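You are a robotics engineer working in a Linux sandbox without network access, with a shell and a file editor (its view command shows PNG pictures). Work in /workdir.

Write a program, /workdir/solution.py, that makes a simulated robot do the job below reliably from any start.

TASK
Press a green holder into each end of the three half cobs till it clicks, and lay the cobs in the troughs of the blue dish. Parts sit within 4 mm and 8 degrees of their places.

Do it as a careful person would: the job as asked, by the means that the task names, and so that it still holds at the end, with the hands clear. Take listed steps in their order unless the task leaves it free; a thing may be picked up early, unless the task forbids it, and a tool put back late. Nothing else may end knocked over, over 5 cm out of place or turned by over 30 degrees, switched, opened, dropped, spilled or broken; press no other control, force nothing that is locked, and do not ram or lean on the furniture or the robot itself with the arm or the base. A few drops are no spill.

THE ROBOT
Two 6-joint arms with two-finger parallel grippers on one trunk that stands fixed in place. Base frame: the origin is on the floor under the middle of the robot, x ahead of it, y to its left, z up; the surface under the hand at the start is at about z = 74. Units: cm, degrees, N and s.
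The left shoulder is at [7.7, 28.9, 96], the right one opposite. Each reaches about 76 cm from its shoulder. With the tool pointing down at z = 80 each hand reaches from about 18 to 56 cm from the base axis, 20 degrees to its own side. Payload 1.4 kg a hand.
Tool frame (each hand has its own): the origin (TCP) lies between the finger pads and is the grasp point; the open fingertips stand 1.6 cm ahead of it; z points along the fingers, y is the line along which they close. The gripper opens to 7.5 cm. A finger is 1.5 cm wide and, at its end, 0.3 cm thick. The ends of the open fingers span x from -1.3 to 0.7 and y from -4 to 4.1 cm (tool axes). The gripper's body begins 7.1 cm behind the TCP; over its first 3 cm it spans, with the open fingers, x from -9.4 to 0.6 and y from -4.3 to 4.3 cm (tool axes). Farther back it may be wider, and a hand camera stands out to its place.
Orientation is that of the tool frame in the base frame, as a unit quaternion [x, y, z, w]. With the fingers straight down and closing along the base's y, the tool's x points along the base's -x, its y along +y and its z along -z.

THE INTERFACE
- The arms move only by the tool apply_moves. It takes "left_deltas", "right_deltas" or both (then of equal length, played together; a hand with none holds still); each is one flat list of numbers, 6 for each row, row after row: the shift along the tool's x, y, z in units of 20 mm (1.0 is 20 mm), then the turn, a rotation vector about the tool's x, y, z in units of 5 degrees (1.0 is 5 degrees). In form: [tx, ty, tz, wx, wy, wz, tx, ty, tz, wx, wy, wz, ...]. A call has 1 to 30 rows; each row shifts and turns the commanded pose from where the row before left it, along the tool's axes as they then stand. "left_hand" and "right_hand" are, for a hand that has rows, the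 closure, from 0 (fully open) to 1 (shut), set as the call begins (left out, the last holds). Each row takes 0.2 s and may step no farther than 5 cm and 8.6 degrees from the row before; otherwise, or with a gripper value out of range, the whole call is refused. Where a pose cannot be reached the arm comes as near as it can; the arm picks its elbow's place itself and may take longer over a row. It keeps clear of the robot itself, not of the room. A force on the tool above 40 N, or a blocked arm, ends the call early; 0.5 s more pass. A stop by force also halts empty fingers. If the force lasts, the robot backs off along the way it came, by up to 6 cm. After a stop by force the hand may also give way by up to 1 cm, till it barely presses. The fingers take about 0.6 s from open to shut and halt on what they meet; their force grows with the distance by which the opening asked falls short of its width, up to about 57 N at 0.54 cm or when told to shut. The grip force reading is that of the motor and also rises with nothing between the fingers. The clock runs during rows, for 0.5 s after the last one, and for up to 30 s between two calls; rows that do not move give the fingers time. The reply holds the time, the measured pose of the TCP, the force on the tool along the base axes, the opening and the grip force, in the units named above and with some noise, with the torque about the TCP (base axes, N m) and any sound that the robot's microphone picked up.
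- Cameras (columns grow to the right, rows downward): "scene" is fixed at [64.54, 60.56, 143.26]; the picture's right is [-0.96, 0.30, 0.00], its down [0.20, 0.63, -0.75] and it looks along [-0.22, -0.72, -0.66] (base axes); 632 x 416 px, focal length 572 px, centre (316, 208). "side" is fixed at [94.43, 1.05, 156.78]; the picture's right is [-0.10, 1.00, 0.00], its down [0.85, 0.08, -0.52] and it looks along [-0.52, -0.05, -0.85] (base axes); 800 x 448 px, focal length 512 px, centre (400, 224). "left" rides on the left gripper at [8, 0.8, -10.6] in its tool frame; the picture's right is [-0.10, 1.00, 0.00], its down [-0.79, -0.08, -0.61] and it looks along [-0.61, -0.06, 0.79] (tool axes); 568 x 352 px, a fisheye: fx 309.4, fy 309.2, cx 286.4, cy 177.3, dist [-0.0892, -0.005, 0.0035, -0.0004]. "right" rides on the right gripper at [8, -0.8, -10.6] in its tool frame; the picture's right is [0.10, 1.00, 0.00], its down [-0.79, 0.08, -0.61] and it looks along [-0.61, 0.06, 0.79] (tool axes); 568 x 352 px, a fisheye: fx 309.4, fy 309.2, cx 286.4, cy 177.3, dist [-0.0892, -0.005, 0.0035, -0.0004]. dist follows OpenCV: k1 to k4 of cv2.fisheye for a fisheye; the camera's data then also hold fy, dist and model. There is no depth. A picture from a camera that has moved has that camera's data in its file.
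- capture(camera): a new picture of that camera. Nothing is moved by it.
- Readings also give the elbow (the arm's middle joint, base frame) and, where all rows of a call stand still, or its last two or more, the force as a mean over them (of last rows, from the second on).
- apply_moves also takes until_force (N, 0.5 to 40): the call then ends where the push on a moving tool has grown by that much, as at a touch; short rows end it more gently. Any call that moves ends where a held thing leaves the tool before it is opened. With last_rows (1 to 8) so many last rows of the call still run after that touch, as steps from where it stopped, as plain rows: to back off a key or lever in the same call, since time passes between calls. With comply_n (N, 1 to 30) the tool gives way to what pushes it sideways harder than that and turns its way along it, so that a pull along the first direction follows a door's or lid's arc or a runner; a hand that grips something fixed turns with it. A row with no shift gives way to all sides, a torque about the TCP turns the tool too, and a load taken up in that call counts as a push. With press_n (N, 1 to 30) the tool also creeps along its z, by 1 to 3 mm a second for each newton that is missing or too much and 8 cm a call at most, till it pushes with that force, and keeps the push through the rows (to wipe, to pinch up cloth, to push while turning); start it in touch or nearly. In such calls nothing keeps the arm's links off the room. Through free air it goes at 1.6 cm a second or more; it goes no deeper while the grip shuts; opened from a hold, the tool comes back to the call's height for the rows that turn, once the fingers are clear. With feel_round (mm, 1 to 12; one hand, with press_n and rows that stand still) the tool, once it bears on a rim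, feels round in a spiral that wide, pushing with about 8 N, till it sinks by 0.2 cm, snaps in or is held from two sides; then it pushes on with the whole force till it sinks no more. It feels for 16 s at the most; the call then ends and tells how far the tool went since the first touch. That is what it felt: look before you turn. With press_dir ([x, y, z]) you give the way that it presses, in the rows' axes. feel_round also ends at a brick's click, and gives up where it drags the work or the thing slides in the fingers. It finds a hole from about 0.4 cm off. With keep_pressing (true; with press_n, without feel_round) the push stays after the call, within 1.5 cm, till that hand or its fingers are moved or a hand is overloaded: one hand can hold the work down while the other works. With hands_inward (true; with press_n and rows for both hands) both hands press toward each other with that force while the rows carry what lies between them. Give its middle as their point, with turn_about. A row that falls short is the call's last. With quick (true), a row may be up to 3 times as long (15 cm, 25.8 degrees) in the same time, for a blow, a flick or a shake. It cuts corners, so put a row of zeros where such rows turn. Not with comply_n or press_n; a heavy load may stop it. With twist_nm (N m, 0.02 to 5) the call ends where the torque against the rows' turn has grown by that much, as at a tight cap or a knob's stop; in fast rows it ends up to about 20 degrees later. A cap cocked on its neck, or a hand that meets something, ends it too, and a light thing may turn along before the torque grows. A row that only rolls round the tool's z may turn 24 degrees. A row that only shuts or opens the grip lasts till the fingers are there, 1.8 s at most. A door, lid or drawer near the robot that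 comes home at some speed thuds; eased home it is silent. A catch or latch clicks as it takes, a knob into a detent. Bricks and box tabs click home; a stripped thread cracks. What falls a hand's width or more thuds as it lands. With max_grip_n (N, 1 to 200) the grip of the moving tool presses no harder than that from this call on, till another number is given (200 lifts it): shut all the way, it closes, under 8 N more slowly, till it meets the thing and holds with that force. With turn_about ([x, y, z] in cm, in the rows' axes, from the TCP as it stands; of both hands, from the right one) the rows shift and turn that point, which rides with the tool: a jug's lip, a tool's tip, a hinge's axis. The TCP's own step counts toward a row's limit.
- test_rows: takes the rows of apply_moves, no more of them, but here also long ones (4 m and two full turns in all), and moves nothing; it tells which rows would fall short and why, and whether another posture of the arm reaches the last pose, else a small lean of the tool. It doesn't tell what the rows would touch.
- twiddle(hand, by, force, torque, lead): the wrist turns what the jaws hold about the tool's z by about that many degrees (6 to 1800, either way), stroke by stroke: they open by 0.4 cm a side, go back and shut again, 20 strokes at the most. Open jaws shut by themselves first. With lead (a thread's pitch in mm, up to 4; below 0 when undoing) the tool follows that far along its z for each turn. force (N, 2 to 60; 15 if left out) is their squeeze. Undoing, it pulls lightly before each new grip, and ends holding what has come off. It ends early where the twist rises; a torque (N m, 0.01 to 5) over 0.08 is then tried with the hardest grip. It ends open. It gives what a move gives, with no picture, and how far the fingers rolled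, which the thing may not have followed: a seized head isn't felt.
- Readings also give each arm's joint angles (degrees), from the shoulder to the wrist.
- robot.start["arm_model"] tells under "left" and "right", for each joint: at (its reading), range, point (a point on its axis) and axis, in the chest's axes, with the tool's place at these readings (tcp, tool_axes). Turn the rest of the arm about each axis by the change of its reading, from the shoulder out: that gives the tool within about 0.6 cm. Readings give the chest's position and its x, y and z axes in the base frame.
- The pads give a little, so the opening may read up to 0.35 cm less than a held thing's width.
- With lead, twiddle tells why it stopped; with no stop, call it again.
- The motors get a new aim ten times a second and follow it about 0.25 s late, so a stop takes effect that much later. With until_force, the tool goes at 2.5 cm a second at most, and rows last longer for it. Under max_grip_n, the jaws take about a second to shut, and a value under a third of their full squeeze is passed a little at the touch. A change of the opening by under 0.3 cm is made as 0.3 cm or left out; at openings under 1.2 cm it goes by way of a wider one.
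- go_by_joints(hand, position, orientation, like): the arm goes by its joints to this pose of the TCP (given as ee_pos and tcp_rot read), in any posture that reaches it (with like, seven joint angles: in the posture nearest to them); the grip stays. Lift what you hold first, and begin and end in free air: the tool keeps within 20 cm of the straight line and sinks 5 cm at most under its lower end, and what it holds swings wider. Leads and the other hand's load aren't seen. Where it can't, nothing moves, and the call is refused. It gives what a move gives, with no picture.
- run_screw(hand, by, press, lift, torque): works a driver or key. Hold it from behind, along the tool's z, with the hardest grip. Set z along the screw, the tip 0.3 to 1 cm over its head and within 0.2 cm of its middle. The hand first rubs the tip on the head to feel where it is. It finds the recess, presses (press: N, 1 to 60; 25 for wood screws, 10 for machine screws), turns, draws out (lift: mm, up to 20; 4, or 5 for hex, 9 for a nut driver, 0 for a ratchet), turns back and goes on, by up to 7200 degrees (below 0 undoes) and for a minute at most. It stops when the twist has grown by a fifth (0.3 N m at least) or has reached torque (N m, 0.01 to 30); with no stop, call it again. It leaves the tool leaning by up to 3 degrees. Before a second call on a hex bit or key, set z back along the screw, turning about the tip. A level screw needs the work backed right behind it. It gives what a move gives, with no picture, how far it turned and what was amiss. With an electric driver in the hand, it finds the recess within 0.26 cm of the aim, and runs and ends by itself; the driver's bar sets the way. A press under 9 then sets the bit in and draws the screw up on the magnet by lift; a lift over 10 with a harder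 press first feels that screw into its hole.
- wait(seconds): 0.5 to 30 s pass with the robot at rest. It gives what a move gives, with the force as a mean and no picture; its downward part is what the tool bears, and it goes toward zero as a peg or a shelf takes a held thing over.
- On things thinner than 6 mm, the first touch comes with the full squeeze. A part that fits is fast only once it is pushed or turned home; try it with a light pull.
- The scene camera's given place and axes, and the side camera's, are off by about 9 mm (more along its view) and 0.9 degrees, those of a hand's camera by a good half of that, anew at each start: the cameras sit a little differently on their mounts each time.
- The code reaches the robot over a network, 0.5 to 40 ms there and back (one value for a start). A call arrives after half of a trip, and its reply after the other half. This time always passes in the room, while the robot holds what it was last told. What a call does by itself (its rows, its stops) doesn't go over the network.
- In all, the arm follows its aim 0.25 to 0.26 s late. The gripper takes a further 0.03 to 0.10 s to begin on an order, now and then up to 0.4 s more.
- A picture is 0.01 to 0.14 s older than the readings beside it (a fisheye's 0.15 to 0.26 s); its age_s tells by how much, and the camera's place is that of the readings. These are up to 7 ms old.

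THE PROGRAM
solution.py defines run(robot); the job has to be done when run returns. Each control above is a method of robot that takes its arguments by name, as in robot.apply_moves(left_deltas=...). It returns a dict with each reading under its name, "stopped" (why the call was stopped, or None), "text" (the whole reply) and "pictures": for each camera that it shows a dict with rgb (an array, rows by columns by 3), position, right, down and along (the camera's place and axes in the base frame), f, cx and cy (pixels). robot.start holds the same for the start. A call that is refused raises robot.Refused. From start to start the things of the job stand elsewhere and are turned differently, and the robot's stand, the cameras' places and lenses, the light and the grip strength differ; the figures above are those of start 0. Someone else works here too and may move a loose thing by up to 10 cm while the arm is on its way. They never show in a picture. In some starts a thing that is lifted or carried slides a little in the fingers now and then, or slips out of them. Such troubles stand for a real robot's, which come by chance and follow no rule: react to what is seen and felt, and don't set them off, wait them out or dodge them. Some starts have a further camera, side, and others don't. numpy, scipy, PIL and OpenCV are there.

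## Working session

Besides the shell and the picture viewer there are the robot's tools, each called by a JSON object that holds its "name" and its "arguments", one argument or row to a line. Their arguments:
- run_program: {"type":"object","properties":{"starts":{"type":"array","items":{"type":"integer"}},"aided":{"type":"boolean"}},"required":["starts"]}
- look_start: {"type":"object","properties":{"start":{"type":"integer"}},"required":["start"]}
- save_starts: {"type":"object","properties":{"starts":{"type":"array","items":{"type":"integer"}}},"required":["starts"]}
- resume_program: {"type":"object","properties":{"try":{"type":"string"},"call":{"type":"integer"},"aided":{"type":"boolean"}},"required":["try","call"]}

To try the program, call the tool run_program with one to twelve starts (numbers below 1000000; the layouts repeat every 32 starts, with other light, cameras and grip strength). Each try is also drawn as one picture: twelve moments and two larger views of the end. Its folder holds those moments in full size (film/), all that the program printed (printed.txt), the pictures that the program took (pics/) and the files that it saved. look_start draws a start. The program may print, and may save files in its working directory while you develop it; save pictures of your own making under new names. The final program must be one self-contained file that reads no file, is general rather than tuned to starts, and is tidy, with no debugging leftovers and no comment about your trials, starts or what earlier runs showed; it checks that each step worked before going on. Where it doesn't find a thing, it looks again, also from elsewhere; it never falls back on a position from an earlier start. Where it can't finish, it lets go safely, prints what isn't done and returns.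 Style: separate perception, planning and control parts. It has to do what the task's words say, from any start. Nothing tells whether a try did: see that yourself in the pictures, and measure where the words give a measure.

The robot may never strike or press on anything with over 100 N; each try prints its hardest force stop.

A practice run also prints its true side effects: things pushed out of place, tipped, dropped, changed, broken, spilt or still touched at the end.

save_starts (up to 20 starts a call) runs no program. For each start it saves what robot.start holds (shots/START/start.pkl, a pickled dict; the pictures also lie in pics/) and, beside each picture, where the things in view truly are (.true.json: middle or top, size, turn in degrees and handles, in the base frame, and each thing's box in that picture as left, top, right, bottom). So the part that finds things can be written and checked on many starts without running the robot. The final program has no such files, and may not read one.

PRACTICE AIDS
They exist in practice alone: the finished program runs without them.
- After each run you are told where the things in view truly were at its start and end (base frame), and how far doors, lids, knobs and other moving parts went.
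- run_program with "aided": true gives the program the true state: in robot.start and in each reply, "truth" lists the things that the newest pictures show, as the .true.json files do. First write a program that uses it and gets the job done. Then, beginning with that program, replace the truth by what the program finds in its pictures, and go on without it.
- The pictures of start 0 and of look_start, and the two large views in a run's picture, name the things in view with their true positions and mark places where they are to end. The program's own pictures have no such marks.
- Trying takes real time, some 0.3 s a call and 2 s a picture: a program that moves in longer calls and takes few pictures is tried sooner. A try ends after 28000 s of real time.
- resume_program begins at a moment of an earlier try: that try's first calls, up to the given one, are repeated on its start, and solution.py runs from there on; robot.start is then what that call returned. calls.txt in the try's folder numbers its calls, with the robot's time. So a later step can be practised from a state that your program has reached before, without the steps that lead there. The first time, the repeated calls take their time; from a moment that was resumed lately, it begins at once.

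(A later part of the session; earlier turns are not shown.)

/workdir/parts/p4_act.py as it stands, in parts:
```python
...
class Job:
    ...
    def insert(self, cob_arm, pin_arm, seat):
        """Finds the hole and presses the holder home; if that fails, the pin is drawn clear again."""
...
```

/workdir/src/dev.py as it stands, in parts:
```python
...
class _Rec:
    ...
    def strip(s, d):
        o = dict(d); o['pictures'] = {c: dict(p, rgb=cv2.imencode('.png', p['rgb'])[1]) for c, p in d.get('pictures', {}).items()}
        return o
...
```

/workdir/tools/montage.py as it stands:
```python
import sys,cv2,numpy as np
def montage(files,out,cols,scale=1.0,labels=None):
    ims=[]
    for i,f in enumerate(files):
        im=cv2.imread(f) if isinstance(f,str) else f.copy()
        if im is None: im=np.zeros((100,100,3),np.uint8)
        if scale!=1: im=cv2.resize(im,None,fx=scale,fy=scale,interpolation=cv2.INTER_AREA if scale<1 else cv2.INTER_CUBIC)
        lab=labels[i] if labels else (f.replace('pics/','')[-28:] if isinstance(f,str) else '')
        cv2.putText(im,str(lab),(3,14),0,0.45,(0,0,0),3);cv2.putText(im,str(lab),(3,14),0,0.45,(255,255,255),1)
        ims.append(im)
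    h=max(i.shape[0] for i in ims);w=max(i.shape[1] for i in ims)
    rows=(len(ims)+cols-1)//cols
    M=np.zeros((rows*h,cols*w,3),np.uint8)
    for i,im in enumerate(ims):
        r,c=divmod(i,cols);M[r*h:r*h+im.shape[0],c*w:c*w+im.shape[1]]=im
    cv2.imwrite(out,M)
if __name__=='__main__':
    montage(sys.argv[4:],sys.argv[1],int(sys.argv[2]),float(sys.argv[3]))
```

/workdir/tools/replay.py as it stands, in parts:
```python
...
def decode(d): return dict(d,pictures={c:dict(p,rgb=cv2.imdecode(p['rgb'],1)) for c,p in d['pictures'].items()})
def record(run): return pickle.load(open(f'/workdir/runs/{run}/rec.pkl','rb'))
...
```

```bash
cd /workdir && cat > /tmp/c3.py <<'E'
import sys; sys.path.insert(0,'/workdir/tools')
from replay import *
log=record('026_start111')
for n in (144,150,201,214,217,218,219,220,230,243,265,300,480,620):
    T=[t for t in log[n][2].get('truth',[]) if 'cob' in t['name'] or 'dish' in t['name']]
    print(n,log[n][0],log[n][1].get('camera'),[(t['centre'],t.get('yaw'),t.get('tilt')) for t in T])
ims=[]
for n in range(216,245):
    if log[n][0]=='capture' and len(ims)<6 and n>220:
        p=list(decode(log[n][2])['pictures'].values())[0];ims.append(cv2.resize(np.ascontiguousarray(p['rgb'][...,::-1]),(568,352)));print(n,log[n][1])
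cv2.imwrite('/tmp/a.png',np.vstack([np.hstack(ims[:3]),np.hstack(ims[3:])]))
E
python3 /tmp/c3.py | cut -c1-250
```

```text
144 capture left [([59.2, -6.0, 75.0], -133.0, 0), ([60.4, 19.6, 76.2], -141.0, 0), ([49.4, 8.8, 76.2], -150.0, 0), ([33.0, -11.2, 76.2], -179.0, 0)]
150 capture right [([59.2, -6.0, 75.0], -133.0, 0), ([60.4, 19.6, 76.2], -141.0, 0), ([49.4, 8.8, 76.2], -150.0, 0), ([33.0, -11.2, 76.2], -179.0, 0)]
201 capture left [([59.2, -6.0, 75.0], -133.0, 0), ([60.4, 19.6, 76.2], -141.0, 0), ([49.1, 8.7, 76.3], -150.0, 0), ([48.6, -9.7, 82.8], 158.0, 28)]
214 apply_moves None [([59.2, -6.0, 75.0], -133.0, 0), ([60.4, 19.6, 76.2], -141.0, 0), ([49.1, 8.7, 76.3], -150.0, 0), ([52.7, -7.7, 80.3], 163.0, 32)]
217 capture left [([59.2, -6.0, 75.0], -133.0, 0), ([60.4, 19.6, 76.2], -141.0, 0), ([49.1, 8.7, 76.3], -150.0, 0), ([38.5, -4.7, 84.7], 165.0, 52)]
218 capture right [([59.2, -6.0, 75.0], -133.0, 0), ([60.4, 19.6, 76.2], -141.0, 0), ([49.1, 8.7, 76.3], -150.0, 0), ([38.5, -4.7, 84.7], 165.0, 52)]
219 capture scene [([59.2, -6.0, 75.0], -133.0, 0), ([60.4, 19.6, 76.2], -141.0, 0), ([49.1, 8.7, 76.3], -150.0, 0), ([38.5, -4.7, 84.7], 165.0, 52)]
220 capture side [([59.2, -6.0, 75.0], -133.0, 0), ([60.4, 19.6, 76.2], -141.0, 0), ([49.1, 8.7, 76.3], -150.0, 0), ([38.5, -4.7, 84.7], 165.0, 52)]
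230 apply_moves None [([59.2, -6.0, 75.0], -133.0, 0), ([60.4, 19.6, 76.2], -141.0, 0), ([49.1, 8.7, 76.3], -150.0, 0), ([38.4, -4.8, 84.7], 164.0, 52)]
243 capture right [([59.2, -6.0, 75.0], -133.0, 0), ([60.4, 19.6, 76.2], -141.0, 0), ([49.1, 8.7, 76.3], -150.0, 0), ([38.4, -4.8, 84.7], 165.0, 53)]
265 capture right [([59.2, -6.0, 75.0], -133.0, 0), ([60.4, 19.6, 76.2], -141.0, 0), ([49.1, 8.7, 76.3], -150.0, 0), ([38.3, -4.8, 84.7], 165.0, 54)]
300 capture side [([59.2, -6.0, 75.0], -133.0, 0), ([60.4, 19.7, 76.3], -144.0, 0), ([51.8, -7.1, 82.7], -154.0, 15), ([56.7, 12.8, 78.6], -168.0, 85)]
480 capture left [([58.8, -11.8, 75.0], -135.0, 0), ([60.4, 19.7, 76.3], -144.0, 0), ([33.6, -29.9, 99.0], 179.0, 5), ([51.7, 1.7, 76.2], -150.0, 0)]
620 apply_moves None [([58.8, -11.8, 75.0], -135.0, 0), ([60.4, 19.7, 76.3], -144.0, 0), ([33.5, -29.9, 98.9], 179.0, 5), ([51.7, 1.7, 76.2], -150.0, 0)]
221 {'camera': 'left'}
222 {'camera': 'right'}
223 {'camera': 'scene'}
224 {'camera': 'side'}
227 {'camera': 'right'}
229 {'camera': 'right'}
```

View /tmp/a.png

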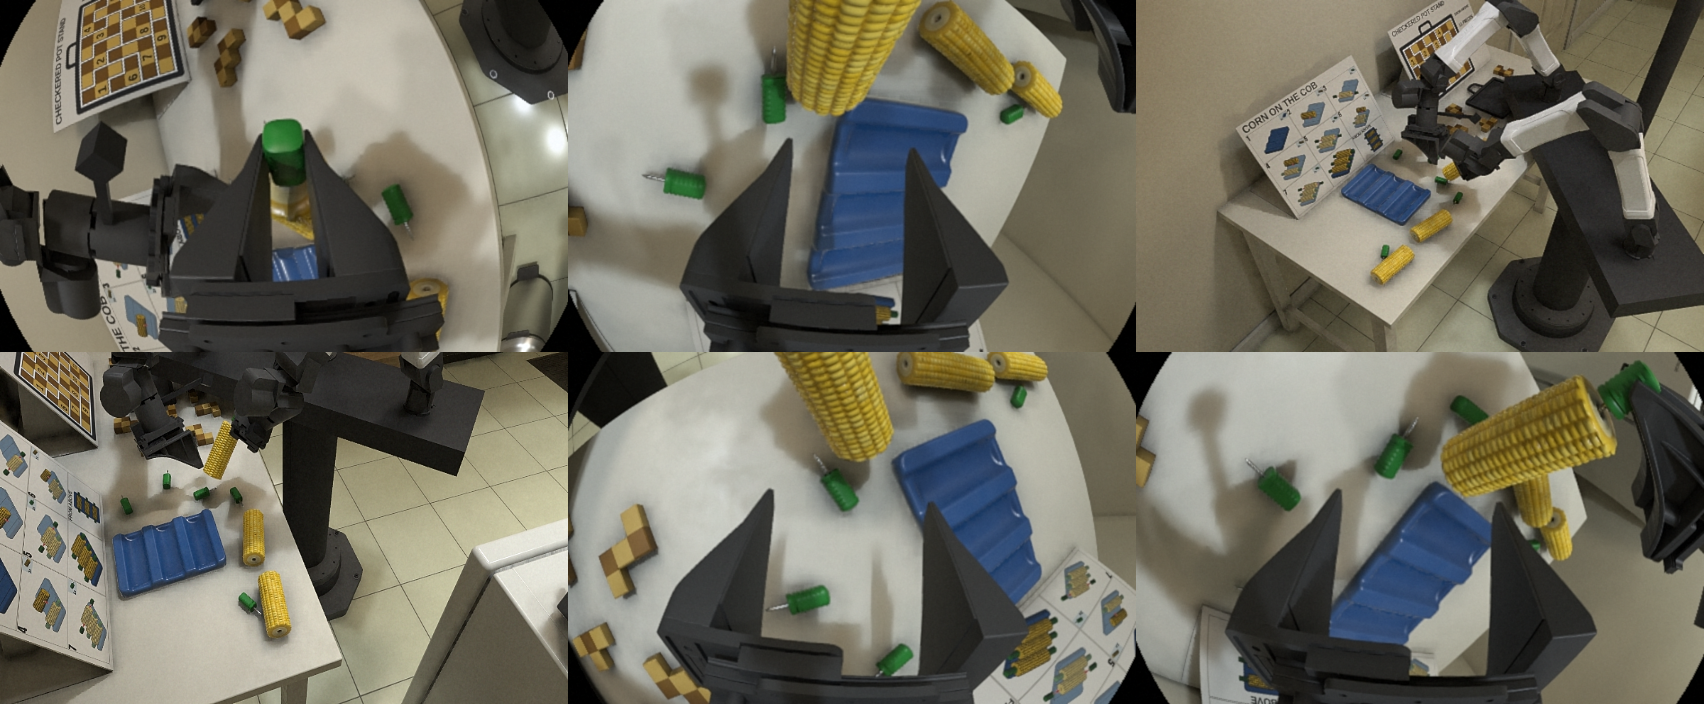

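```bash
cd /workdir && python3 - <<'E'
import glob,re,numpy as np
for f in sorted(glob.glob('runs/0[12]*/log.txt')):
    if int(f[5:8])<17: continue
    step='';att={};last=None
    for l in open(f):
        if l[0].isdigit(): step=l.strip()[:40]
        if l.startswith('   attach') : last=l.strip()
        if 'left the tool' in l and l.startswith('   !'): print(f[5:-8],step,'|',l.strip()[:40],'|',last)
        m=re.match(r'   held (\d+) cob m(\S+) w(\S+) \[\s*(\S+)\s+(\S+?)\s*\] t(\S+)',l)
        if m and (float(m[3])<4.38 or float(m[5])>1.5): print('      ',f[5:-8],step,l.strip()[:60])
E
```

```text
018_start19 58 t98 take L c13[55. 22.] slant15/open6 | ! 70 stopped in row 6 (left hand): the h | attach [-0.43  0.4 ] t15.3
       018_start20 44 t81 carry L held 45 cob m0.59 w4.45 [-0.45  1.54] t-14.8  true-est [-0.4
       019_start15 221 t362 take L c13[67. 17.] slant40/ope held 232 cob m0.88 w4.49 [-1.89  2.18] t40.1  true-est [ 0.3
       019_start15 233 t380 carry L held 234 cob m0.84 w4.49 [-1.91  2.2 ] t40.1  true-est [-0.3
       019_start20 179 t288 take R c11[39. -5.] slant42/ope held 186 cob m0.74 w4.46 [-1.02  1.65] t42.1  true-est [-0.1
       019_start20 187 t298 lay R held 188 cob m0.81 w4.46 [-1.02  1.65] t42.0  true-est [-0.2
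       019_start20 510 t788 take R c13[41.  1.] slant42/ope held 520 cob m0.83 w4.45 [-1.9   2.44] t42.2  true-est [-0.1
       019_start20 521 t805 lay R held 522 cob m0.67 w4.45 [-1.9   2.43] t42.1  true-est [-0.0
       019_start26 151 t256 press L R held 154 cob m0.70 w4.42 [-0.21  1.53] t31.5  true-est [0.  
       023_start17 459 t736 lay L held 461 cob m0.86 w4.41 [-0.36  1.59] t-23.6  true-est [ 0.
023_start23 218 t410 take L c13[59.  6.] slant30/ope | ! 225 stopped in row 7 (left hand): the  | attach [-0.12  0.93] t30.1
024_start36 55 t100 take L h19[68. 13.] slant12/open | ! 63 stopped in row 4 (left hand): the h | attach [0.1  1.43] t-35.3
       024_start36 274 t453 press R L held 277 cob m0.76 w4.42 [-0.24  1.54] t-19.6  true-est [-0.
       024_start36 301 t497 lay R held 302 cob m0.94 w4.41 [-0.1  2.1] t-21.5  true-est [-0.51
024_start79 300 t545 carry L | ! 301 stopped in row 2 (left hand): the  | attach [0.03 1.5 ] t-0.0
024_start79 472 t799 carry L | ! 473 stopped in row 5 (left hand): the  | attach [-0.46  0.33] t40.0
026_start111 153 t280 take R c11[50.  9.] slant30/ope | ! 161 stopped in row 8 (right hand): the | attach [-0.24  0.81] t29.8 w4.45 lean-0 tip1.24
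       026_start111 174 t306 take R c12[ 34. -11.] slant30/o held 182 cob m0.99 w4.23 [1.22 1.97] t30.6  true-est [-1.19 
       026_start111 194 t338 press R L held 197 cob m0.68 w4.23 [1.04 2.28] t30.7  true-est [-1.32 
       026_start111 194 t338 press R L held 200 cob m0.71 w4.23 [1.04 2.22] t30.5  true-est [-1.29 
026_start111 194 t338 press R L | ! 214 stopped in row 4 (right hand): the | attach [-0.37  1.14] t27.2 w1.70 lean0 tip0.13
       026_start111 628 t906 carry R held 629 cob m0.83 w4.40 [0.19 1.77] t26.9  true-est [-1.28 
       026_start46 159 t272 lay L held 160 cob m0.89 w4.45 [-0.28  1.51] t12.9  true-est [-0.7
026_start46 212 t355 take L c13[35. 15.] slant15/ope | ! 218 stopped in row 5 (left hand): the  | attach [-0.36  0.54] t15.0 w4.45 lean0 tip1.06
```

```bash
cd /workdir && wc -l parts/*.py && cat parts/p4_act.py
```

```text
   361 parts/p1_model.py
   756 parts/p2_see.py
   494 parts/p3_plan.py
   702 parts/p4_act.py
  2313 total
# ======================================================================================
# Control: moving the arms, and the steps of the job
# ======================================================================================

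ROW_UNITS = np.r_[[2.0] * 3, [5 * DEG] * 3]
ROWS_PER_CALL = 30
ROW_TURN = 7.5 * DEG
FREE_PACE, CAREFUL_PACE = 3.2, 1.0      # cm for each row
NO_PUSH = np.zeros(3)
RAKE_FORCE = 1.8
SURE_OF_PIN = .5
MOST_TRIM = np.radians([1, 1, 1.3, 3.5, 3.5, 3.5])
CLOSE_GAP = 1.3                         # between pin and cob for the last look
POKES = np.array([(0, 0, 0), (0, 0, 0), (0, 0, .3), (0, 0, -.3), (0, .3, 0), (0, -.3, 0)])


class Driver:
    """Plays joint angles on the robot as rows, and keeps the scene's readings up to date."""

    def __init__(self, robot, scene):
        self.robot, self.scene = robot, scene
        self.aims = {arm: arm.readings for arm in scene.arms}       # what is commanded, as readings
        self.goals = {arm: arm.joints() for arm in scene.arms}      # the true joints that this is meant to give
        self.trims = {arm: np.zeros(6) for arm in scene.arms}       # what friction asks for on top
        self.adrift = set()                                         # arms whose command is not exactly known

    def capture(self, camera):
        return self.scene.picture(camera, self.robot.capture(camera=camera)['pictures'][camera])

    def give(self, arm, joints, push=NO_PUSH):
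        """How far the joints yield to the load that the hand carries and to a push that it gives."""
        frames = arm.frames(joints)
        local, weight = (arm.load.pose.value[:3, 3], arm.load.kind.weight) if arm.load else (TIP, 0)
        return joint_torques(frames, transform(frames[-1], local[None])[..., 0, :], push + weight * UP) / STIFFNESS

    def aim(self, arm, joints, push=NO_PUSH):
        """The readings to command so that the joints truly stand at these angles while the hand pushes."""
        bend = FLEX_SHARE * (self.give(arm, joints, push) - self.give(arm, joints))
        aim = joints - arm.error(joints - arm.zero.value) + self.give(arm, joints, push) + bend + self.trims[arm]
        return np.clip(aim, JOINT_LOW, JOINT_HIGH)

    def rows(self, corners, pace):
        """Aims, one for each row, that lead the arms (arm -> aims) through their corners in step."""
        ways = {arm: np.r_[[self.aims[arm]], aims] for arm, aims in corners.items()}
        counts = 1
        for arm, way in ways.items():
            tools = link_frames(arm.nominal_root, np.linspace(way[:-1], way[1:], 9))[-1]
            steps = inverse(tools[:-1]) @ tools[1:]
            turns = np.arccos(np.clip((np.trace(steps, axis1=-2, axis2=-1) - 2) / 2, -1, 1))
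            need = np.maximum(np.linalg.norm(steps[..., :3, 3], axis=-1) / pace, turns / ROW_TURN).max(0) * 8
            counts = np.maximum(counts, np.ceil(need).astype(int))
        return {arm: np.concatenate([np.linspace(first, last, count + 1)[1:]
                                     for first, last, count in zip(way, way[1:], counts)]) for arm, way in ways.items()}

    def play(self, corners, pace=CAREFUL_PACE, **options):
        """Moves the arms through aims and lets them come to rest; returns what was heard."""
        paths = self.rows({arm: np.r_[aims, [aims[-1]] * 2] for arm, aims in corners.items()}, pace)
        count = len(next(iter(paths.values())))
        paths = {arm: paths.get(arm, np.tile(self.aims[arm], (count, 1))) for arm in self.scene.arms}
        heard = ''
        for first in range(0, count, ROWS_PER_CALL):
            stretches = {arm: path[first:first + ROWS_PER_CALL] for arm, path in paths.items()}
            for arm, aims in stretches.items():
                tools = link_frames(arm.nominal_root, np.r_[[self.aims[arm]], aims])[-1]
                steps = [to_step(step) / ROW_UNITS for step in inverse(tools[:-1]) @ tools[1:]]
                options[arm.name + '_deltas'] = np.round(steps, 9).ravel().tolist()
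            try:
                reply = self.robot.apply_moves(**options)
            except self.robot.Refused as refusal:
                self.goals = {arm: arm.joints() for arm in paths}
                raise Trouble(f'a move was refused: {refusal}') from refusal
            self.aims.update({arm: aims[-1] for arm, aims in stretches.items()})
            self.scene.read(reply)
            heard += ''.join(line for line in reply['text'].split('\n') if line.startswith('heard'))
            short = re.search(r'out of reach.*?row (\d+).*', reply['text'])
            if reply['stopped'] or short:
                for arm, aims in stretches.items():
                    self.take_over(arm, arm.readings if reply['stopped'] else aims[:int(short[1])][-1])
                self.adrift = set(paths)
                raise Trouble(reply['stopped'] or short[0])
        return heard

    def take_over(self, arm, aim):
        """Goes on from where a call has ended early: after a stop the robot aims at the pose that it has."""
        self.aims[arm], self.goals[arm], self.trims[arm] = aim, arm.joints(), np.zeros(6)

    def anchor(self, arm):
        """Commands the pose that the arm has in free air as a whole, so that rows start from a known one again."""
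        self.take_over(arm, self.aim(arm, arm.joints()))
        tool = link_frames(arm.nominal_root, self.aims[arm])[-1]
        try:
            self.scene.read(self.robot.go_by_joints(hand=arm.name, position=tool[:3, 3].tolist(),
                                                    orientation=Rotation.from_matrix(tool[:3, :3]).as_quat().tolist(),
                                                    like=list(self.scene.reply[arm.name + '_joint angles'])))
            self.adrift.remove(arm)
        except self.robot.Refused as refusal:
            print('Trouble:', refusal)

    def follow(self, arm, corners, opening=None):
        """Goes through free air by the corners of a way, pausing at each so as not to cut it."""
        self.trims[arm] = np.zeros(6)
        if arm in self.adrift:
            self.anchor(arm)
        self.goals[arm] = corners[-1]
        options = {} if opening is None else {arm.name + '_hand': 1 - opening / FULL_OPENING}
        self.play({arm: np.repeat(self.aim(arm, np.array(corners)), 2, 0)[:-1]}, FREE_PACE, **options)
        if np.abs(arm.joints() - corners[-1]).max() > 7 * DEG:
            self.goals[arm] = arm.joints()
            self.adrift.add(arm)
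            raise Trouble(f'the {arm.name} arm did not get to where it was sent')

    def line(self, arm, tool, push=NO_PUSH, pace=CAREFUL_PACE):
        """Takes the tool along a straight line."""
        start = arm.tool(self.goals[arm])
        step = to_step(inverse(start) @ tool)
        shares = np.linspace(0, 1, int(np.linalg.norm(step[:3]) / pace) + 2)[1:]
        joints = arm.solve(np.array([start @ from_step(share * step) for share in shares]))
        if arm.slack(joints).min() < -DEG:
            raise Trouble(f'the {arm.name} arm cannot go straight on')
        self.goals[arm] = joints[-1]
        return self.play({arm: self.aim(arm, joints, push)}, 1.3 * pace)

    def settle(self, arm, tolerance):
        """Trims the aim till the hand, in free air, stands at its goal in spite of the joints' friction."""
        goal = self.goals[arm]
        for leniency in np.linspace(1, 2.5, 8):
            miss = to_step(inverse(arm.tool()) @ arm.tool(goal))
            if np.linalg.norm(miss * (1, 1, 1, 5, 5, 5)) < tolerance * leniency:
                return
            self.trims[arm] = np.clip(self.trims[arm] + .6 * (goal - arm.joints()), -MOST_TRIM, MOST_TRIM)
            self.play({arm: [self.aim(arm, goal)]})
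        if np.linalg.norm((arm.tool() - arm.tool(goal))[:3, 3]) > .55:
            self.trims[arm] = np.zeros(6)
            self.adrift.add(arm)
            raise Trouble(f'something is in the way of the {arm.name} hand')

    def grip(self, arm, opening):
        """Sets the fingers; they squeeze the harder the more the opening falls short of what they hold."""
        arm.asked_opening = opening
        self.play({arm: [self.aims[arm]] * 3}, **{arm.name + '_hand': 1 - opening / FULL_OPENING})


class Press:
    """Pushes a holder and a cob together along their axis.

    The joints are soft, so each arm aims beyond its place by what they yield to the force.
    Places of the pin's tip are given from the mouth of the hole, with x pointing into it.
    """

    def __init__(self, driver, cob_arm, pin_arm, seat):
        self.driver, self.cob_arm, self.pin_arm = driver, cob_arm, pin_arm
        self.mouth = seat @ inverse(SEATED)
        self.axes = (cob_arm.load.place() @ self.mouth)[:3, :3]
        self.holding, self.start = driver.goals[cob_arm], pin_arm.tool(driver.goals[pin_arm])
        self.force, self.clicked = 0.0, False
        self.first = self.aimed = self.tip()

    def tip(self):
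        """Where the tip is, allowing for the unread bend of the links."""
        places = []
        for arm, force in ((self.cob_arm, -self.force), (self.pin_arm, self.force)):
            joints = arm.joints()
            bend = self.driver.give(arm, joints, force * self.axes[:, X]) - self.driver.give(arm, joints)
            places.append(arm.tool(joints - FLEX_SHARE * bend) @ arm.load.pose.value)
        return (inverse(places[0] @ self.mouth) @ places[1] @ shift(PIN_TIP))[:3, 3]

    def push(self, force, tip):
        """Aims at a force and a place of the tip; returns where that has got to."""
        driver = self.driver
        count = 3 + int(abs(force - self.force) / 2)
        pushes = np.linspace(self.force, force, count)[1:, None] * self.axes[:, X]
        moves = (np.linspace(self.aimed, tip, count)[1:] - self.first) @ self.axes.T
        pressing = self.pin_arm.solve(shift(*moves.T) @ self.start)
        self.force, self.aimed, driver.goals[self.pin_arm] = force, np.array(tip), pressing[-1]
        heard = driver.play({self.pin_arm: driver.aim(self.pin_arm, pressing, pushes),
                             self.cob_arm: driver.aim(self.cob_arm, self.holding, -pushes)})
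        self.clicked |= 'snap' in heard or 'click' in heard
        return self.tip()

    def taken_over(self):
        """The same press, begun anew from where the arms stand after a trouble."""
        if self.driver.goals[self.cob_arm] is self.holding:
            return self
        press = Press(self.driver, self.cob_arm, self.pin_arm, self.mouth @ SEATED)
        press.clicked = self.clicked
        return press

    def touch(self, offset):
        """Steps the tip onto the cob along the camera's line of sight, on which errors of distance do not matter."""
        camera = self.pin_arm.tool() @ self.driver.scene.cameras[self.pin_arm.name].value
        sight = ((self.pin_arm.load.place() @ shift(PIN_TIP))[:3, 3] - camera[:3, 3]) @ self.axes
        sight /= max(sight[X], np.linalg.norm(sight) * .7)
        trim = np.zeros(3)
        for depth in np.arange(-.9, 1, .3):
            tip = self.push(0, offset + depth * sight + trim)
            if depth > 0 and tip[X] < depth - .5:
                break
            trim += (offset + tip[X] * sight - tip) * (0, 1, 1)
        return tip

    def advance(self, force, origin):
        """Pushes on along the axis through a point."""
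        tip = self.push(force, (np.clip(self.tip()[X] + .15, origin[X], PIN_DEPTH + .5), *origin[1:]))
        if tip[X] > PIN_DEPTH + 1.3 or np.linalg.norm((tip - origin)[1:]) > .9 + force / 40:
            raise Trouble('the holder slid off the cob')
        return tip

    def enter(self, offset, most_force):
        """Feeds the pin in with a light push; False, with the pin drawn back, if it bears on the cob's face instead."""
        touched = self.touch(offset)
        for force in range(2, most_force + 1, 2):
            if self.advance(force, touched)[X] > touched[X] + .6 or self.clicked:
                return True
        self.push(0, touched)
        return self.push(0, touched - (CLOSE_GAP, 0, 0))[X] > touched[X] - .3

    def drive_home(self):
        entered = self.tip()
        while not self.clicked and self.force < PRESS_FORCE + 2:
            self.advance(self.force + 2, entered)
        self.push(0, self.tip())
        self.push(0, self.tip())

    def withdraw(self):
        """Draws the pin clear, pulling if the hole holds it; False if it sits fast."""
        stuck = self.push(0, self.tip())
        clear = (min(stuck[X], 0) - CLOSE_GAP, *stuck[1:])
        for force in range(0, -13, -2):
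            if self.push(force, clear)[X] < clear[X] + .7:
                self.push(0, clear)
                return True
        self.push(0, stuck)
        return False


class Job:
    """Decides from the state of the scene what comes next, does it, and checks it."""

    def __init__(self, robot):
        self.scene = Scene(robot.start)
        self.planner = Planner(self.scene)
        self.driver = Driver(robot, self.scene)
        self.surveys, self.surveyed = 0, False
        self.hunts = 0          # in a row that left something missing
        self.reviews = 0        # of all places, when no next step was found

    # ---- moving about

    def make_way(self, arm, postures):
        """Sends the other arm aside if it is near any of the postures."""
        planner, other = self.planner, self.scene.other(arm)
        needed = [body for joints in postures for body in planner.reach_of(arm, joints)]
        if clearance(balls_of(planner.reach_of(other)), needed) < ARMS_APART:
            for place in planner.waiting_places(other, needed)[:6]:
                way = planner.route(other, place)
                if way is not None:
                    return self.driver.follow(other, way[1:])

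    def travel(self, arm, goal, then=(), opening=None):
        """Brings the arm to a posture, with room for those that follow it."""
        self.make_way(arm, [goal, *then])
        way = self.planner.route(arm, goal)
        if way is None:
            self.make_way(arm, [*np.linspace(arm.joints(), goal, 6), *then])
            way = self.planner.route(arm, goal)
        if way is None:
            raise Trouble(f'no free way for the {arm.name} arm')
        self.driver.follow(arm, way[1:], opening)

    def hover(self, arm, tool, opening=None):
        self.travel(arm, arm.solve(shift(z=HOVER) @ tool), [arm.solve(tool)], opening)

    def descend(self, arm, tool):
        for height, tolerance in ((.8, .1), (0, .12)):
            self.driver.line(arm, shift(z=height) @ tool)
            self.driver.settle(arm, tolerance)

    def feel_for_table(self, arm, tool):
        """Lets the fingertips, which stand just above the table, sink lightly onto it."""
        lower = shift(z=-.8) @ tool
        if arm.slack(arm.solve(lower)) > 0:
            self.driver.line(arm, lower)
        else:
            self.driver.line(arm, tool, push=-UP)
< truncated lines 291-372 >
...tures = pictures[-4:] + self.look_closer(target)
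            scene.find(pictures)
            if not scene.missing:
                self.hunts = 0
                break
        scene.confirm(pictures, [])
        scene.map_patch()

    def look_for_pin(self, holder):
        holder.pin_looks += 1
        self.look_closer(holder.place()[:3, 3])

    def check_lying(self, arm, thing, tolerance=1.0):
        """Makes sure from close by that a thing lies where it is thought to."""
        scene = self.scene
        scene.unsettle(thing)
        pictures, matches = [], []
        for camera in [arm.name] + scene.fixed:
            pictures.append(self.driver.capture(camera))
            scene.observe(pictures[-1])
            matches.append(thing.match)
            if thing is not scene.dish and np.isfinite(thing.match):
                break
        if not (all(not match < .5 for match in matches) if thing is scene.dish else matches[-1] > .7):
            before = thing.place()
            scene.lose(thing)
            scene.find(pictures, [thing.kind])
            if thing in scene.missing or np.linalg.norm((thing.place() - before)[:3, 3]) > tolerance:
                raise Trouble(f'a {thing.kind.name} is not where it was')
            scene.observe(pictures[0])

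    def check_held(self, arm, look=False):
        """Makes sure that the hand still holds its load; for a cob, or if asked, also sees how."""
        thing = arm.load
        if not arm.holds():
            raise Trouble(f'the {arm.name} hand does not hold its {thing.kind.name}')
        if look or thing.kind is COB:
            self.scene.observe_load(self.driver.capture(arm.name), thing)

    # ---- taking and leaving things

    def take(self, arm, thing, grip):
        scene, driver = self.scene, self.driver
        thing.failures += 1
        self.hover(arm, upright(thing.place()) @ grip.tool, grip.opening)
        before = thing.place()
        self.check_lying(arm, thing)
        if before[:3, X] @ thing.place()[:3, X] < 0:
            if thing.kind is HOLDER:
                raise Trouble('the holder lies the other way round')
            scene.turn_round(thing)
        tool = upright(thing.place()) @ grip.tool
        if not np.isfinite(self.planner.rate(arm, tool[None], np.array([grip.opening]),
                                             self.planner.obstacles([thing]), leeway=True)[0]):
            raise Trouble(f'no room to grip the {thing.kind.name}')
        self.descend(arm, tool)
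        if thing.kind is HOLDER:
            self.feel_for_table(arm, tool)
        driver.grip(arm, grip.shut)
        scene.attach(thing, arm)
        thing.roll = inverse(upright(thing.place())) @ thing.place()
        self.rise(arm)
        self.check_held(arm)
        thing.failures -= 1

    def leave(self, arm, place):
        """Sets the load down at a place, and sees where it has come to lie."""
        scene, driver, thing = self.scene, self.driver, arm.load
        self.descend(arm, shift(z=.25) @ place @ inverse(thing.pose.value))
        driver.line(arm, place @ inverse(thing.pose.value), push=-.7 * thing.kind.weight * UP)
        scene.detach(arm)
        driver.grip(arm, release_opening(thing))
        self.rise(arm)
        self.check_lying(arm, thing)

    def carry(self, arm, place):
        self.hover(arm, place @ inverse(arm.load.pose.value))
        self.check_held(arm)
        shunned = self.planner.shunned
        self.planner.shunned = shunned + arm.load.bodies(place)
        self.leave(arm, place)
        self.planner.shunned = shunned

    def set_aside(self, arm):
        """Puts the load down on a free spot of the table."""
        place = self.planner.resting_place(arm)
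        if place is None:
            raise Trouble(f'no room to put the {arm.load.kind.name} down')
        self.carry(arm, place)

    def rake(self, holder, arms):
        """Draws a holder that no grip reaches nearer, with the back of a finger; False if no arm can."""
        scene, driver = self.scene, self.driver
        rake = self.planner.rake(holder, arms)
        if rake is None:
            return False
        holder.failures += 1
        arm, pull, before = rake.arm, shift(*rake.pull), holder.place()
        driver.grip(arm, 3)
        self.travel(arm, arm.solve(shift(z=RAKE_HOVER) @ rake.tool), arm.solve(np.array([rake.tool, pull @ rake.tool])))
        self.check_lying(arm, holder)
        tool = shift(*(holder.place() - before)[:3, 3]) @ rake.tool
        driver.grip(arm, 0)
        driver.line(arm, shift(z=.5) @ tool)
        driver.settle(arm, .15)
        for place, force in ((tool, RAKE_FORCE), (pull @ tool, RAKE_FORCE), (pull @ tool, 0)):
            driver.line(arm, place, push=-force * UP)
        scene.put(holder, shift(*.9 * rake.pull) @ holder.place())
        self.rise(arm)
        driver.grip(arm, 3)
        self.check_lying(arm, holder, np.inf)
        if np.linalg.norm((holder.place() - before)[:3, 3]) > 2:
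            holder.failures -= 1
        return True

    def relay(self, thing, taker, grips, givers):
        """Moves a thing so that the taker can grip it, or nearer to that; False if no arm can."""
        move = self.planner.relay(thing, taker, grips, givers)
        if move:
            giver, grip, spot = move
            self.take(giver, thing, grip)
            self.carry(giver, spot @ thing.roll)
        return bool(move)

    def fetch_holder(self, taker, givers):
        """Brings one more holder to where the taker can grip it for pressing; False if none can be."""
        ready = [holder for holder, _ in self.planner.ready_holders(taker)]
        others = sorted((holder for holder in self.scene.loose(HOLDER) if holder not in ready), key=lambda holder:
                        np.linalg.norm(holder.place()[:3, 3] - taker.root.value[:3, 3]) + 20 * holder.failures)
        return (any(self.relay(holder, taker, PRESS_GRIPS, givers) for holder in others)
                or any(self.rake(holder, givers) for holder in others if holder.failures < 8))

    # ---- pressing a holder in

    def line_up(self, cob_arm, pin_arm, seat):
        """Looks at cob and holder, and brings the pin onto the cob's axis, close before the hole."""
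        for arm in (cob_arm, pin_arm):
            self.check_held(arm, look=True)
        target = cob_arm.load.place() @ seat @ shift(-PIN_DEPTH - CLOSE_GAP)
        self.driver.line(pin_arm, target @ inverse(pin_arm.load.pose.value))

    def insert(self, cob_arm, pin_arm, seat):
        """Finds the hole and presses the holder home; if that fails, the pin is drawn clear again."""
        self.line_up(cob_arm, pin_arm, seat)
        for offset in POKES:
            self.line_up(cob_arm, pin_arm, seat)
            press = Press(self.driver, cob_arm, pin_arm, seat)
            try:
                if not press.enter(offset, 12 if pin_arm.load.failures > 1 else 8):
                    continue
                press.drive_home()
            except Trouble as trouble:
                print('Trouble:', trouble)
                if not (cob_arm.holds() and pin_arm.holds()):
                    return False
                press = press.taken_over()
            return press.clicked or not press.withdraw()
        return False

    def press(self, cob_arm, pin_arm):
        scene, driver = self.scene, self.driver
        cob, holder = cob_arm.load, pin_arm.load
        holder.failures += 1
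        for thing in (cob, holder):
            thing.presses += 1
        ends = [end for end in (-1, 1) if end not in cob.holders]
        found = self.planner.meeting(cob_arm, pin_arm, ends) or self.planner.meeting(cob_arm, pin_arm, ends, ANY_ROLL)
        if found is None:
            raise Trouble('the hands cannot meet with these grips')
        end, meeting = found
        apart = lambda: cob.place() @ meeting.seat @ shift(-STANDOFF) @ inverse(holder.pose.value)
        self.travel(cob_arm, cob_arm.solve(meeting.cob @ inverse(cob.pose.value)))
        way = self.planner.route(pin_arm, pin_arm.solve(apart()))
        if way is None:
            raise Trouble('no free way to the cob')
        driver.follow(pin_arm, way[1:])
        seated = self.insert(cob_arm, pin_arm, meeting.seat)
        if seated:
            scene.join(cob, end, meeting.seat, pin_arm)
            driver.grip(pin_arm, 3.2)
        driver.line(pin_arm, apart())
        if not seated:
            raise Trouble('the holder did not click in')

    # ---- the whole job

    def lay(self, arm):
        scene, cob = self.scene, arm.load
        place = self.planner.laying_place(arm)
        if place is None:
            cob.failures += 1
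            return self.set_aside(arm)
        local = inverse(scene.dish.place()) @ place
        self.hover(arm, place @ inverse(cob.pose.value))
        self.check_held(arm)
        self.check_lying(arm, scene.dish)
        cob.layings += 1
        self.leave(arm, scene.dish.place() @ local)

    def go_on(self, cob_arm):
        """The next step with the cob that an arm holds; after a failed press, things are gripped anew."""
        pin_arm = self.scene.other(cob_arm)
        if len(cob_arm.load.holders) == 2:
            self.lay(cob_arm)
        elif pin_arm.load and pin_arm.load.presses:
            self.set_aside(pin_arm)
        elif pin_arm.load:
            self.press(cob_arm, pin_arm)
        elif cob_arm.load.presses >= 2:
            cob_arm.load.failures += 1
            self.set_aside(cob_arm)
        elif ready := self.planner.ready_holders(pin_arm):
            self.take(pin_arm, *ready[0])
        elif not self.fetch_holder(pin_arm, [pin_arm]):
            self.set_aside(cob_arm)

    def gather(self):
        """The next step toward having all holders within reach of a grip; False if there is none."""
        scene, planner = self.scene, self.planner
        far = [holder for holder in planner.beyond_grip() if holder.failures < 8]
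        free = [arm for arm in scene.arms if not arm.load]
        blockers = planner.blockers(far)
        for thing in blockers:
            takers = [(arm, grips) for arm, cob, grips in planner.jobs() if cob is thing][:2]
            takers += [(arm, PRESS_GRIPS if thing.kind is HOLDER else COB_GRIPS) for arm in scene.arms]
            if thing.failures < 4 and any(self.relay(thing, arm, grips, free) for arm, grips in takers):
                return True
        return any(self.bring_in(holder, free) for holder in far)

    def bring_in(self, holder, arms):
        """Moves a holder from a poor place: by a grip if that is easy or nothing else will do, or else by raking."""
        lift = lambda: any(self.relay(holder, taker, PRESS_GRIPS, arms) for taker in self.scene.arms)
        return self.planner.ease_of_grip(holder) > 0 and lift() or self.rake(holder, arms) or lift()

    def begin(self):
        """The next step toward holding a cob, with holders ready for it; False if there is none."""
        for arm, cob, grips in self.planner.jobs():
            other = self.scene.other(arm)
            free = [hand for hand in self.scene.arms if not hand.load]
            ready = len(self.planner.ready_holders(other)) + bool(other.load)
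            direct = self.planner.grips(arm, cob, grips)
            if arm.load:
                self.set_aside(arm)
            elif ready + len(cob.holders) < 2 and self.fetch_holder(other, free):
                pass
            elif not ready and len(cob.holders) < 2:
                continue
            elif direct:
                self.take(arm, cob, direct[min(cob.failures, len(direct) - 1)])
            elif not self.relay(cob, arm, grips, free):
                continue
            return True
        return False

    def step(self):
        """Does the next thing; False when nothing is left to do."""
        scene = self.scene
        for thing in [thing for thing in scene.things if thing.arm is None and thing.misses >= 2]:
            scene.lose(thing)
        cob_arms = [arm for arm in scene.arms if arm.load and arm.load.kind is COB]
        unsure = [holder for holder in scene.loose(HOLDER) if holder.pin_votes < SURE_OF_PIN and holder.pin_looks < 4]
        if not self.surveyed:
            self.survey()
        elif scene.missing and self.hunts < 2:
            self.hunt()
        elif unsure:
            self.look_for_pin(unsure[0])
        elif cob_arms:
            self.go_on(cob_arms[0])
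        elif not (self.gather() or self.begin()):
            return self.review()
        return True

    def clear_hands(self):
        for arm in self.scene.arms:
            if arm.load:
                self.set_aside(arm)
            self.to_rest(arm)

    def review(self):
        """Frees the hands and takes a last look; True if there is something to look for or to put right."""
        scene = self.scene
        self.clear_hands()
        self.look_round()
        doubtful = [thing for thing in scene.loose(HOLDER) + scene.loose(COB)
                    if thing.misses >= 2 or thing.kind is HOLDER or not scene.is_done(thing)]
        if self.reviews >= 3 or not (doubtful or scene.lacks(COB)):
            return False
        self.reviews, self.hunts = self.reviews + 1, 0
        for thing in doubtful:
            scene.lose(thing)
        return True

    def recover(self):
        """Notes what the hands have lost, gets them clear of the table, and looks whether things have moved."""
        scene = self.scene
        for arm in scene.arms:
            if arm.load and not arm.holds():
                opening = release_opening(arm.load)
                scene.lose(arm.load)
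                self.driver.grip(arm, max(opening, arm.opening))
            if arm.tool()[Z, 3] < TABLE + HOVER:
                self.rise(arm)
        self.look_round()

    def persist(self, step, most_steps):
        """Repeats a step, and recovers from troubles, till it returns False; True if it came to that."""
        in_a_row = 0
        for _ in range(most_steps):
            try:
                if in_a_row:
                    self.recover()
                if not step():
                    return True
                in_a_row = 0
            except Trouble as trouble:
                print('Trouble:', trouble)
                in_a_row += 1
                if in_a_row > 8:
                    break
        return False

    def report(self):
        scene = self.scene
        faults = [f'a cob has {len(cob.holders)} of its 2 holders and lies {scene.misfit(cob)[0]:.1f} cm off a trough'
                  for cob in scene.things if cob.kind is COB and not scene.is_done(cob)]
        faults += [f'a {thing.kind.name} was not found' for thing in scene.missing]
        print('Not done: ' + '; '.join(faults) if faults else 'Done.')

    def run(self):
        if not self.persist(self.step, 90) and self.surveyed:
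            self.persist(self.clear_hands, 5)
        self.report()


def run(robot):
    Job(robot).run()
```

```bash
cd /workdir && sed -n 286,376p parts/p4_act.py
```

```text
    def rise(self, arm):
        """Lifts the hand straight up, as far as the arm allows."""
        tools = shift(z=np.linspace(0, HOVER, 11)) @ arm.tool(self.driver.goals[arm])
        able = np.cumprod(arm.slack(arm.solve(tools)) > 0).sum()
        if able > 1:
            self.driver.line(arm, tools[able - 1])

    # ---- looking

    def view_of(self, arm, target):
        """A picture, in a list, of a point from a new side; none if the arm finds no such place."""
        posture = self.planner.view(arm, target)
        way = None if posture is None else self.planner.route(arm, posture)
        if way is None:
            return []
        self.driver.follow(arm, way[1:], None if arm.load else FULL_OPENING)
        return [self.driver.capture(arm.name)]

    def look_closer(self, target):
        """The same by whichever arm is better placed for it, with the scene refined by it."""
        arm = min(self.scene.arms, key=lambda arm: np.linalg.norm(target - arm.root.value[:3, 3]) + 30 * bool(arm.load))
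        pictures = self.view_of(arm, target) or self.view_of(self.scene.other(arm), target)
        for picture in pictures:
            self.scene.observe(picture)
        return pictures

    def look_round(self):
        for camera in self.scene.cameras:
            self.scene.observe(self.driver.capture(camera))

    def to_rest(self, arm):
        self.travel(arm, rest(arm))

    def find_dish(self):
        """Pictures, taken with the arms drawn in, in which the dish has been found."""
        scene, driver = self.scene, self.driver
        pictures = []
        for swing in (0, 25, -25):
            for arm in scene.arms:
                driver.follow(arm, [rest(arm, swing)], FULL_OPENING)
            pictures += [driver.capture(camera) for camera in (scene.cameras if swing else scene.fixed)]
            scene.find(pictures if swing else pictures[:1], [DISH])
            if scene.dish in scene.things:
                scene.confirm(pictures, [])
                return pictures
        raise Trouble('the dish was not found')

    def survey(self):
        """Learns the arms' true geometry and the places of all things from views round the dish."""
        scene = self.scene
        scene.forget()
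        self.surveys += 1
        pictures = self.find_dish()
        scene.map_patch()
        scene.find_leaflet(pictures)
        for arm in scene.arms:
            for target in scene.around_dish():
                for picture in self.view_of(arm, target):
                    if all(earlier.camera != arm.name for earlier in pictures):
                        scene.turn_wrist(arm, picture)
                    scene.observe(picture)
                    pictures.append(picture)
            self.to_rest(arm)
        scene.find(pictures)
        agreed = scene.refit(pictures)
        scene.observe(self.driver.capture(scene.fixed[0]))
        if scene.dish in scene.missing or self.surveys < 3 and (scene.dish.match < .5 or not agreed):
            raise Trouble('the views of the parts do not agree')
        scene.map_patch()
        scene.find_leaflet(pictures)
        self.surveyed = True

    def hunt(self):
        """Looks for the missing things: from where the cameras are, then where they were last, then all round."""
        scene = self.scene
        self.hunts += 1
        pictures = [self.driver.capture(camera) for camera in scene.cameras]
        targets = [thing.place()[:3, 3] for thing in scene.missing if thing.place()[Z, 3] > TABLE][:2] * 2
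        for target in [None, *targets, *scene.around_dish()]:
            if target is not None:
                pictures = pictures[-4:] + self.look_closer(target)
            scene.find(pictures)
            if not scene.missing:
                self.hunts = 0
                break
        scene.confirm(pictures, [])
        scene.map_patch()

    def look_for_pin(self, holder):
        holder.pin_looks += 1
        self.look_closer(holder.place()[:3, 3])
```

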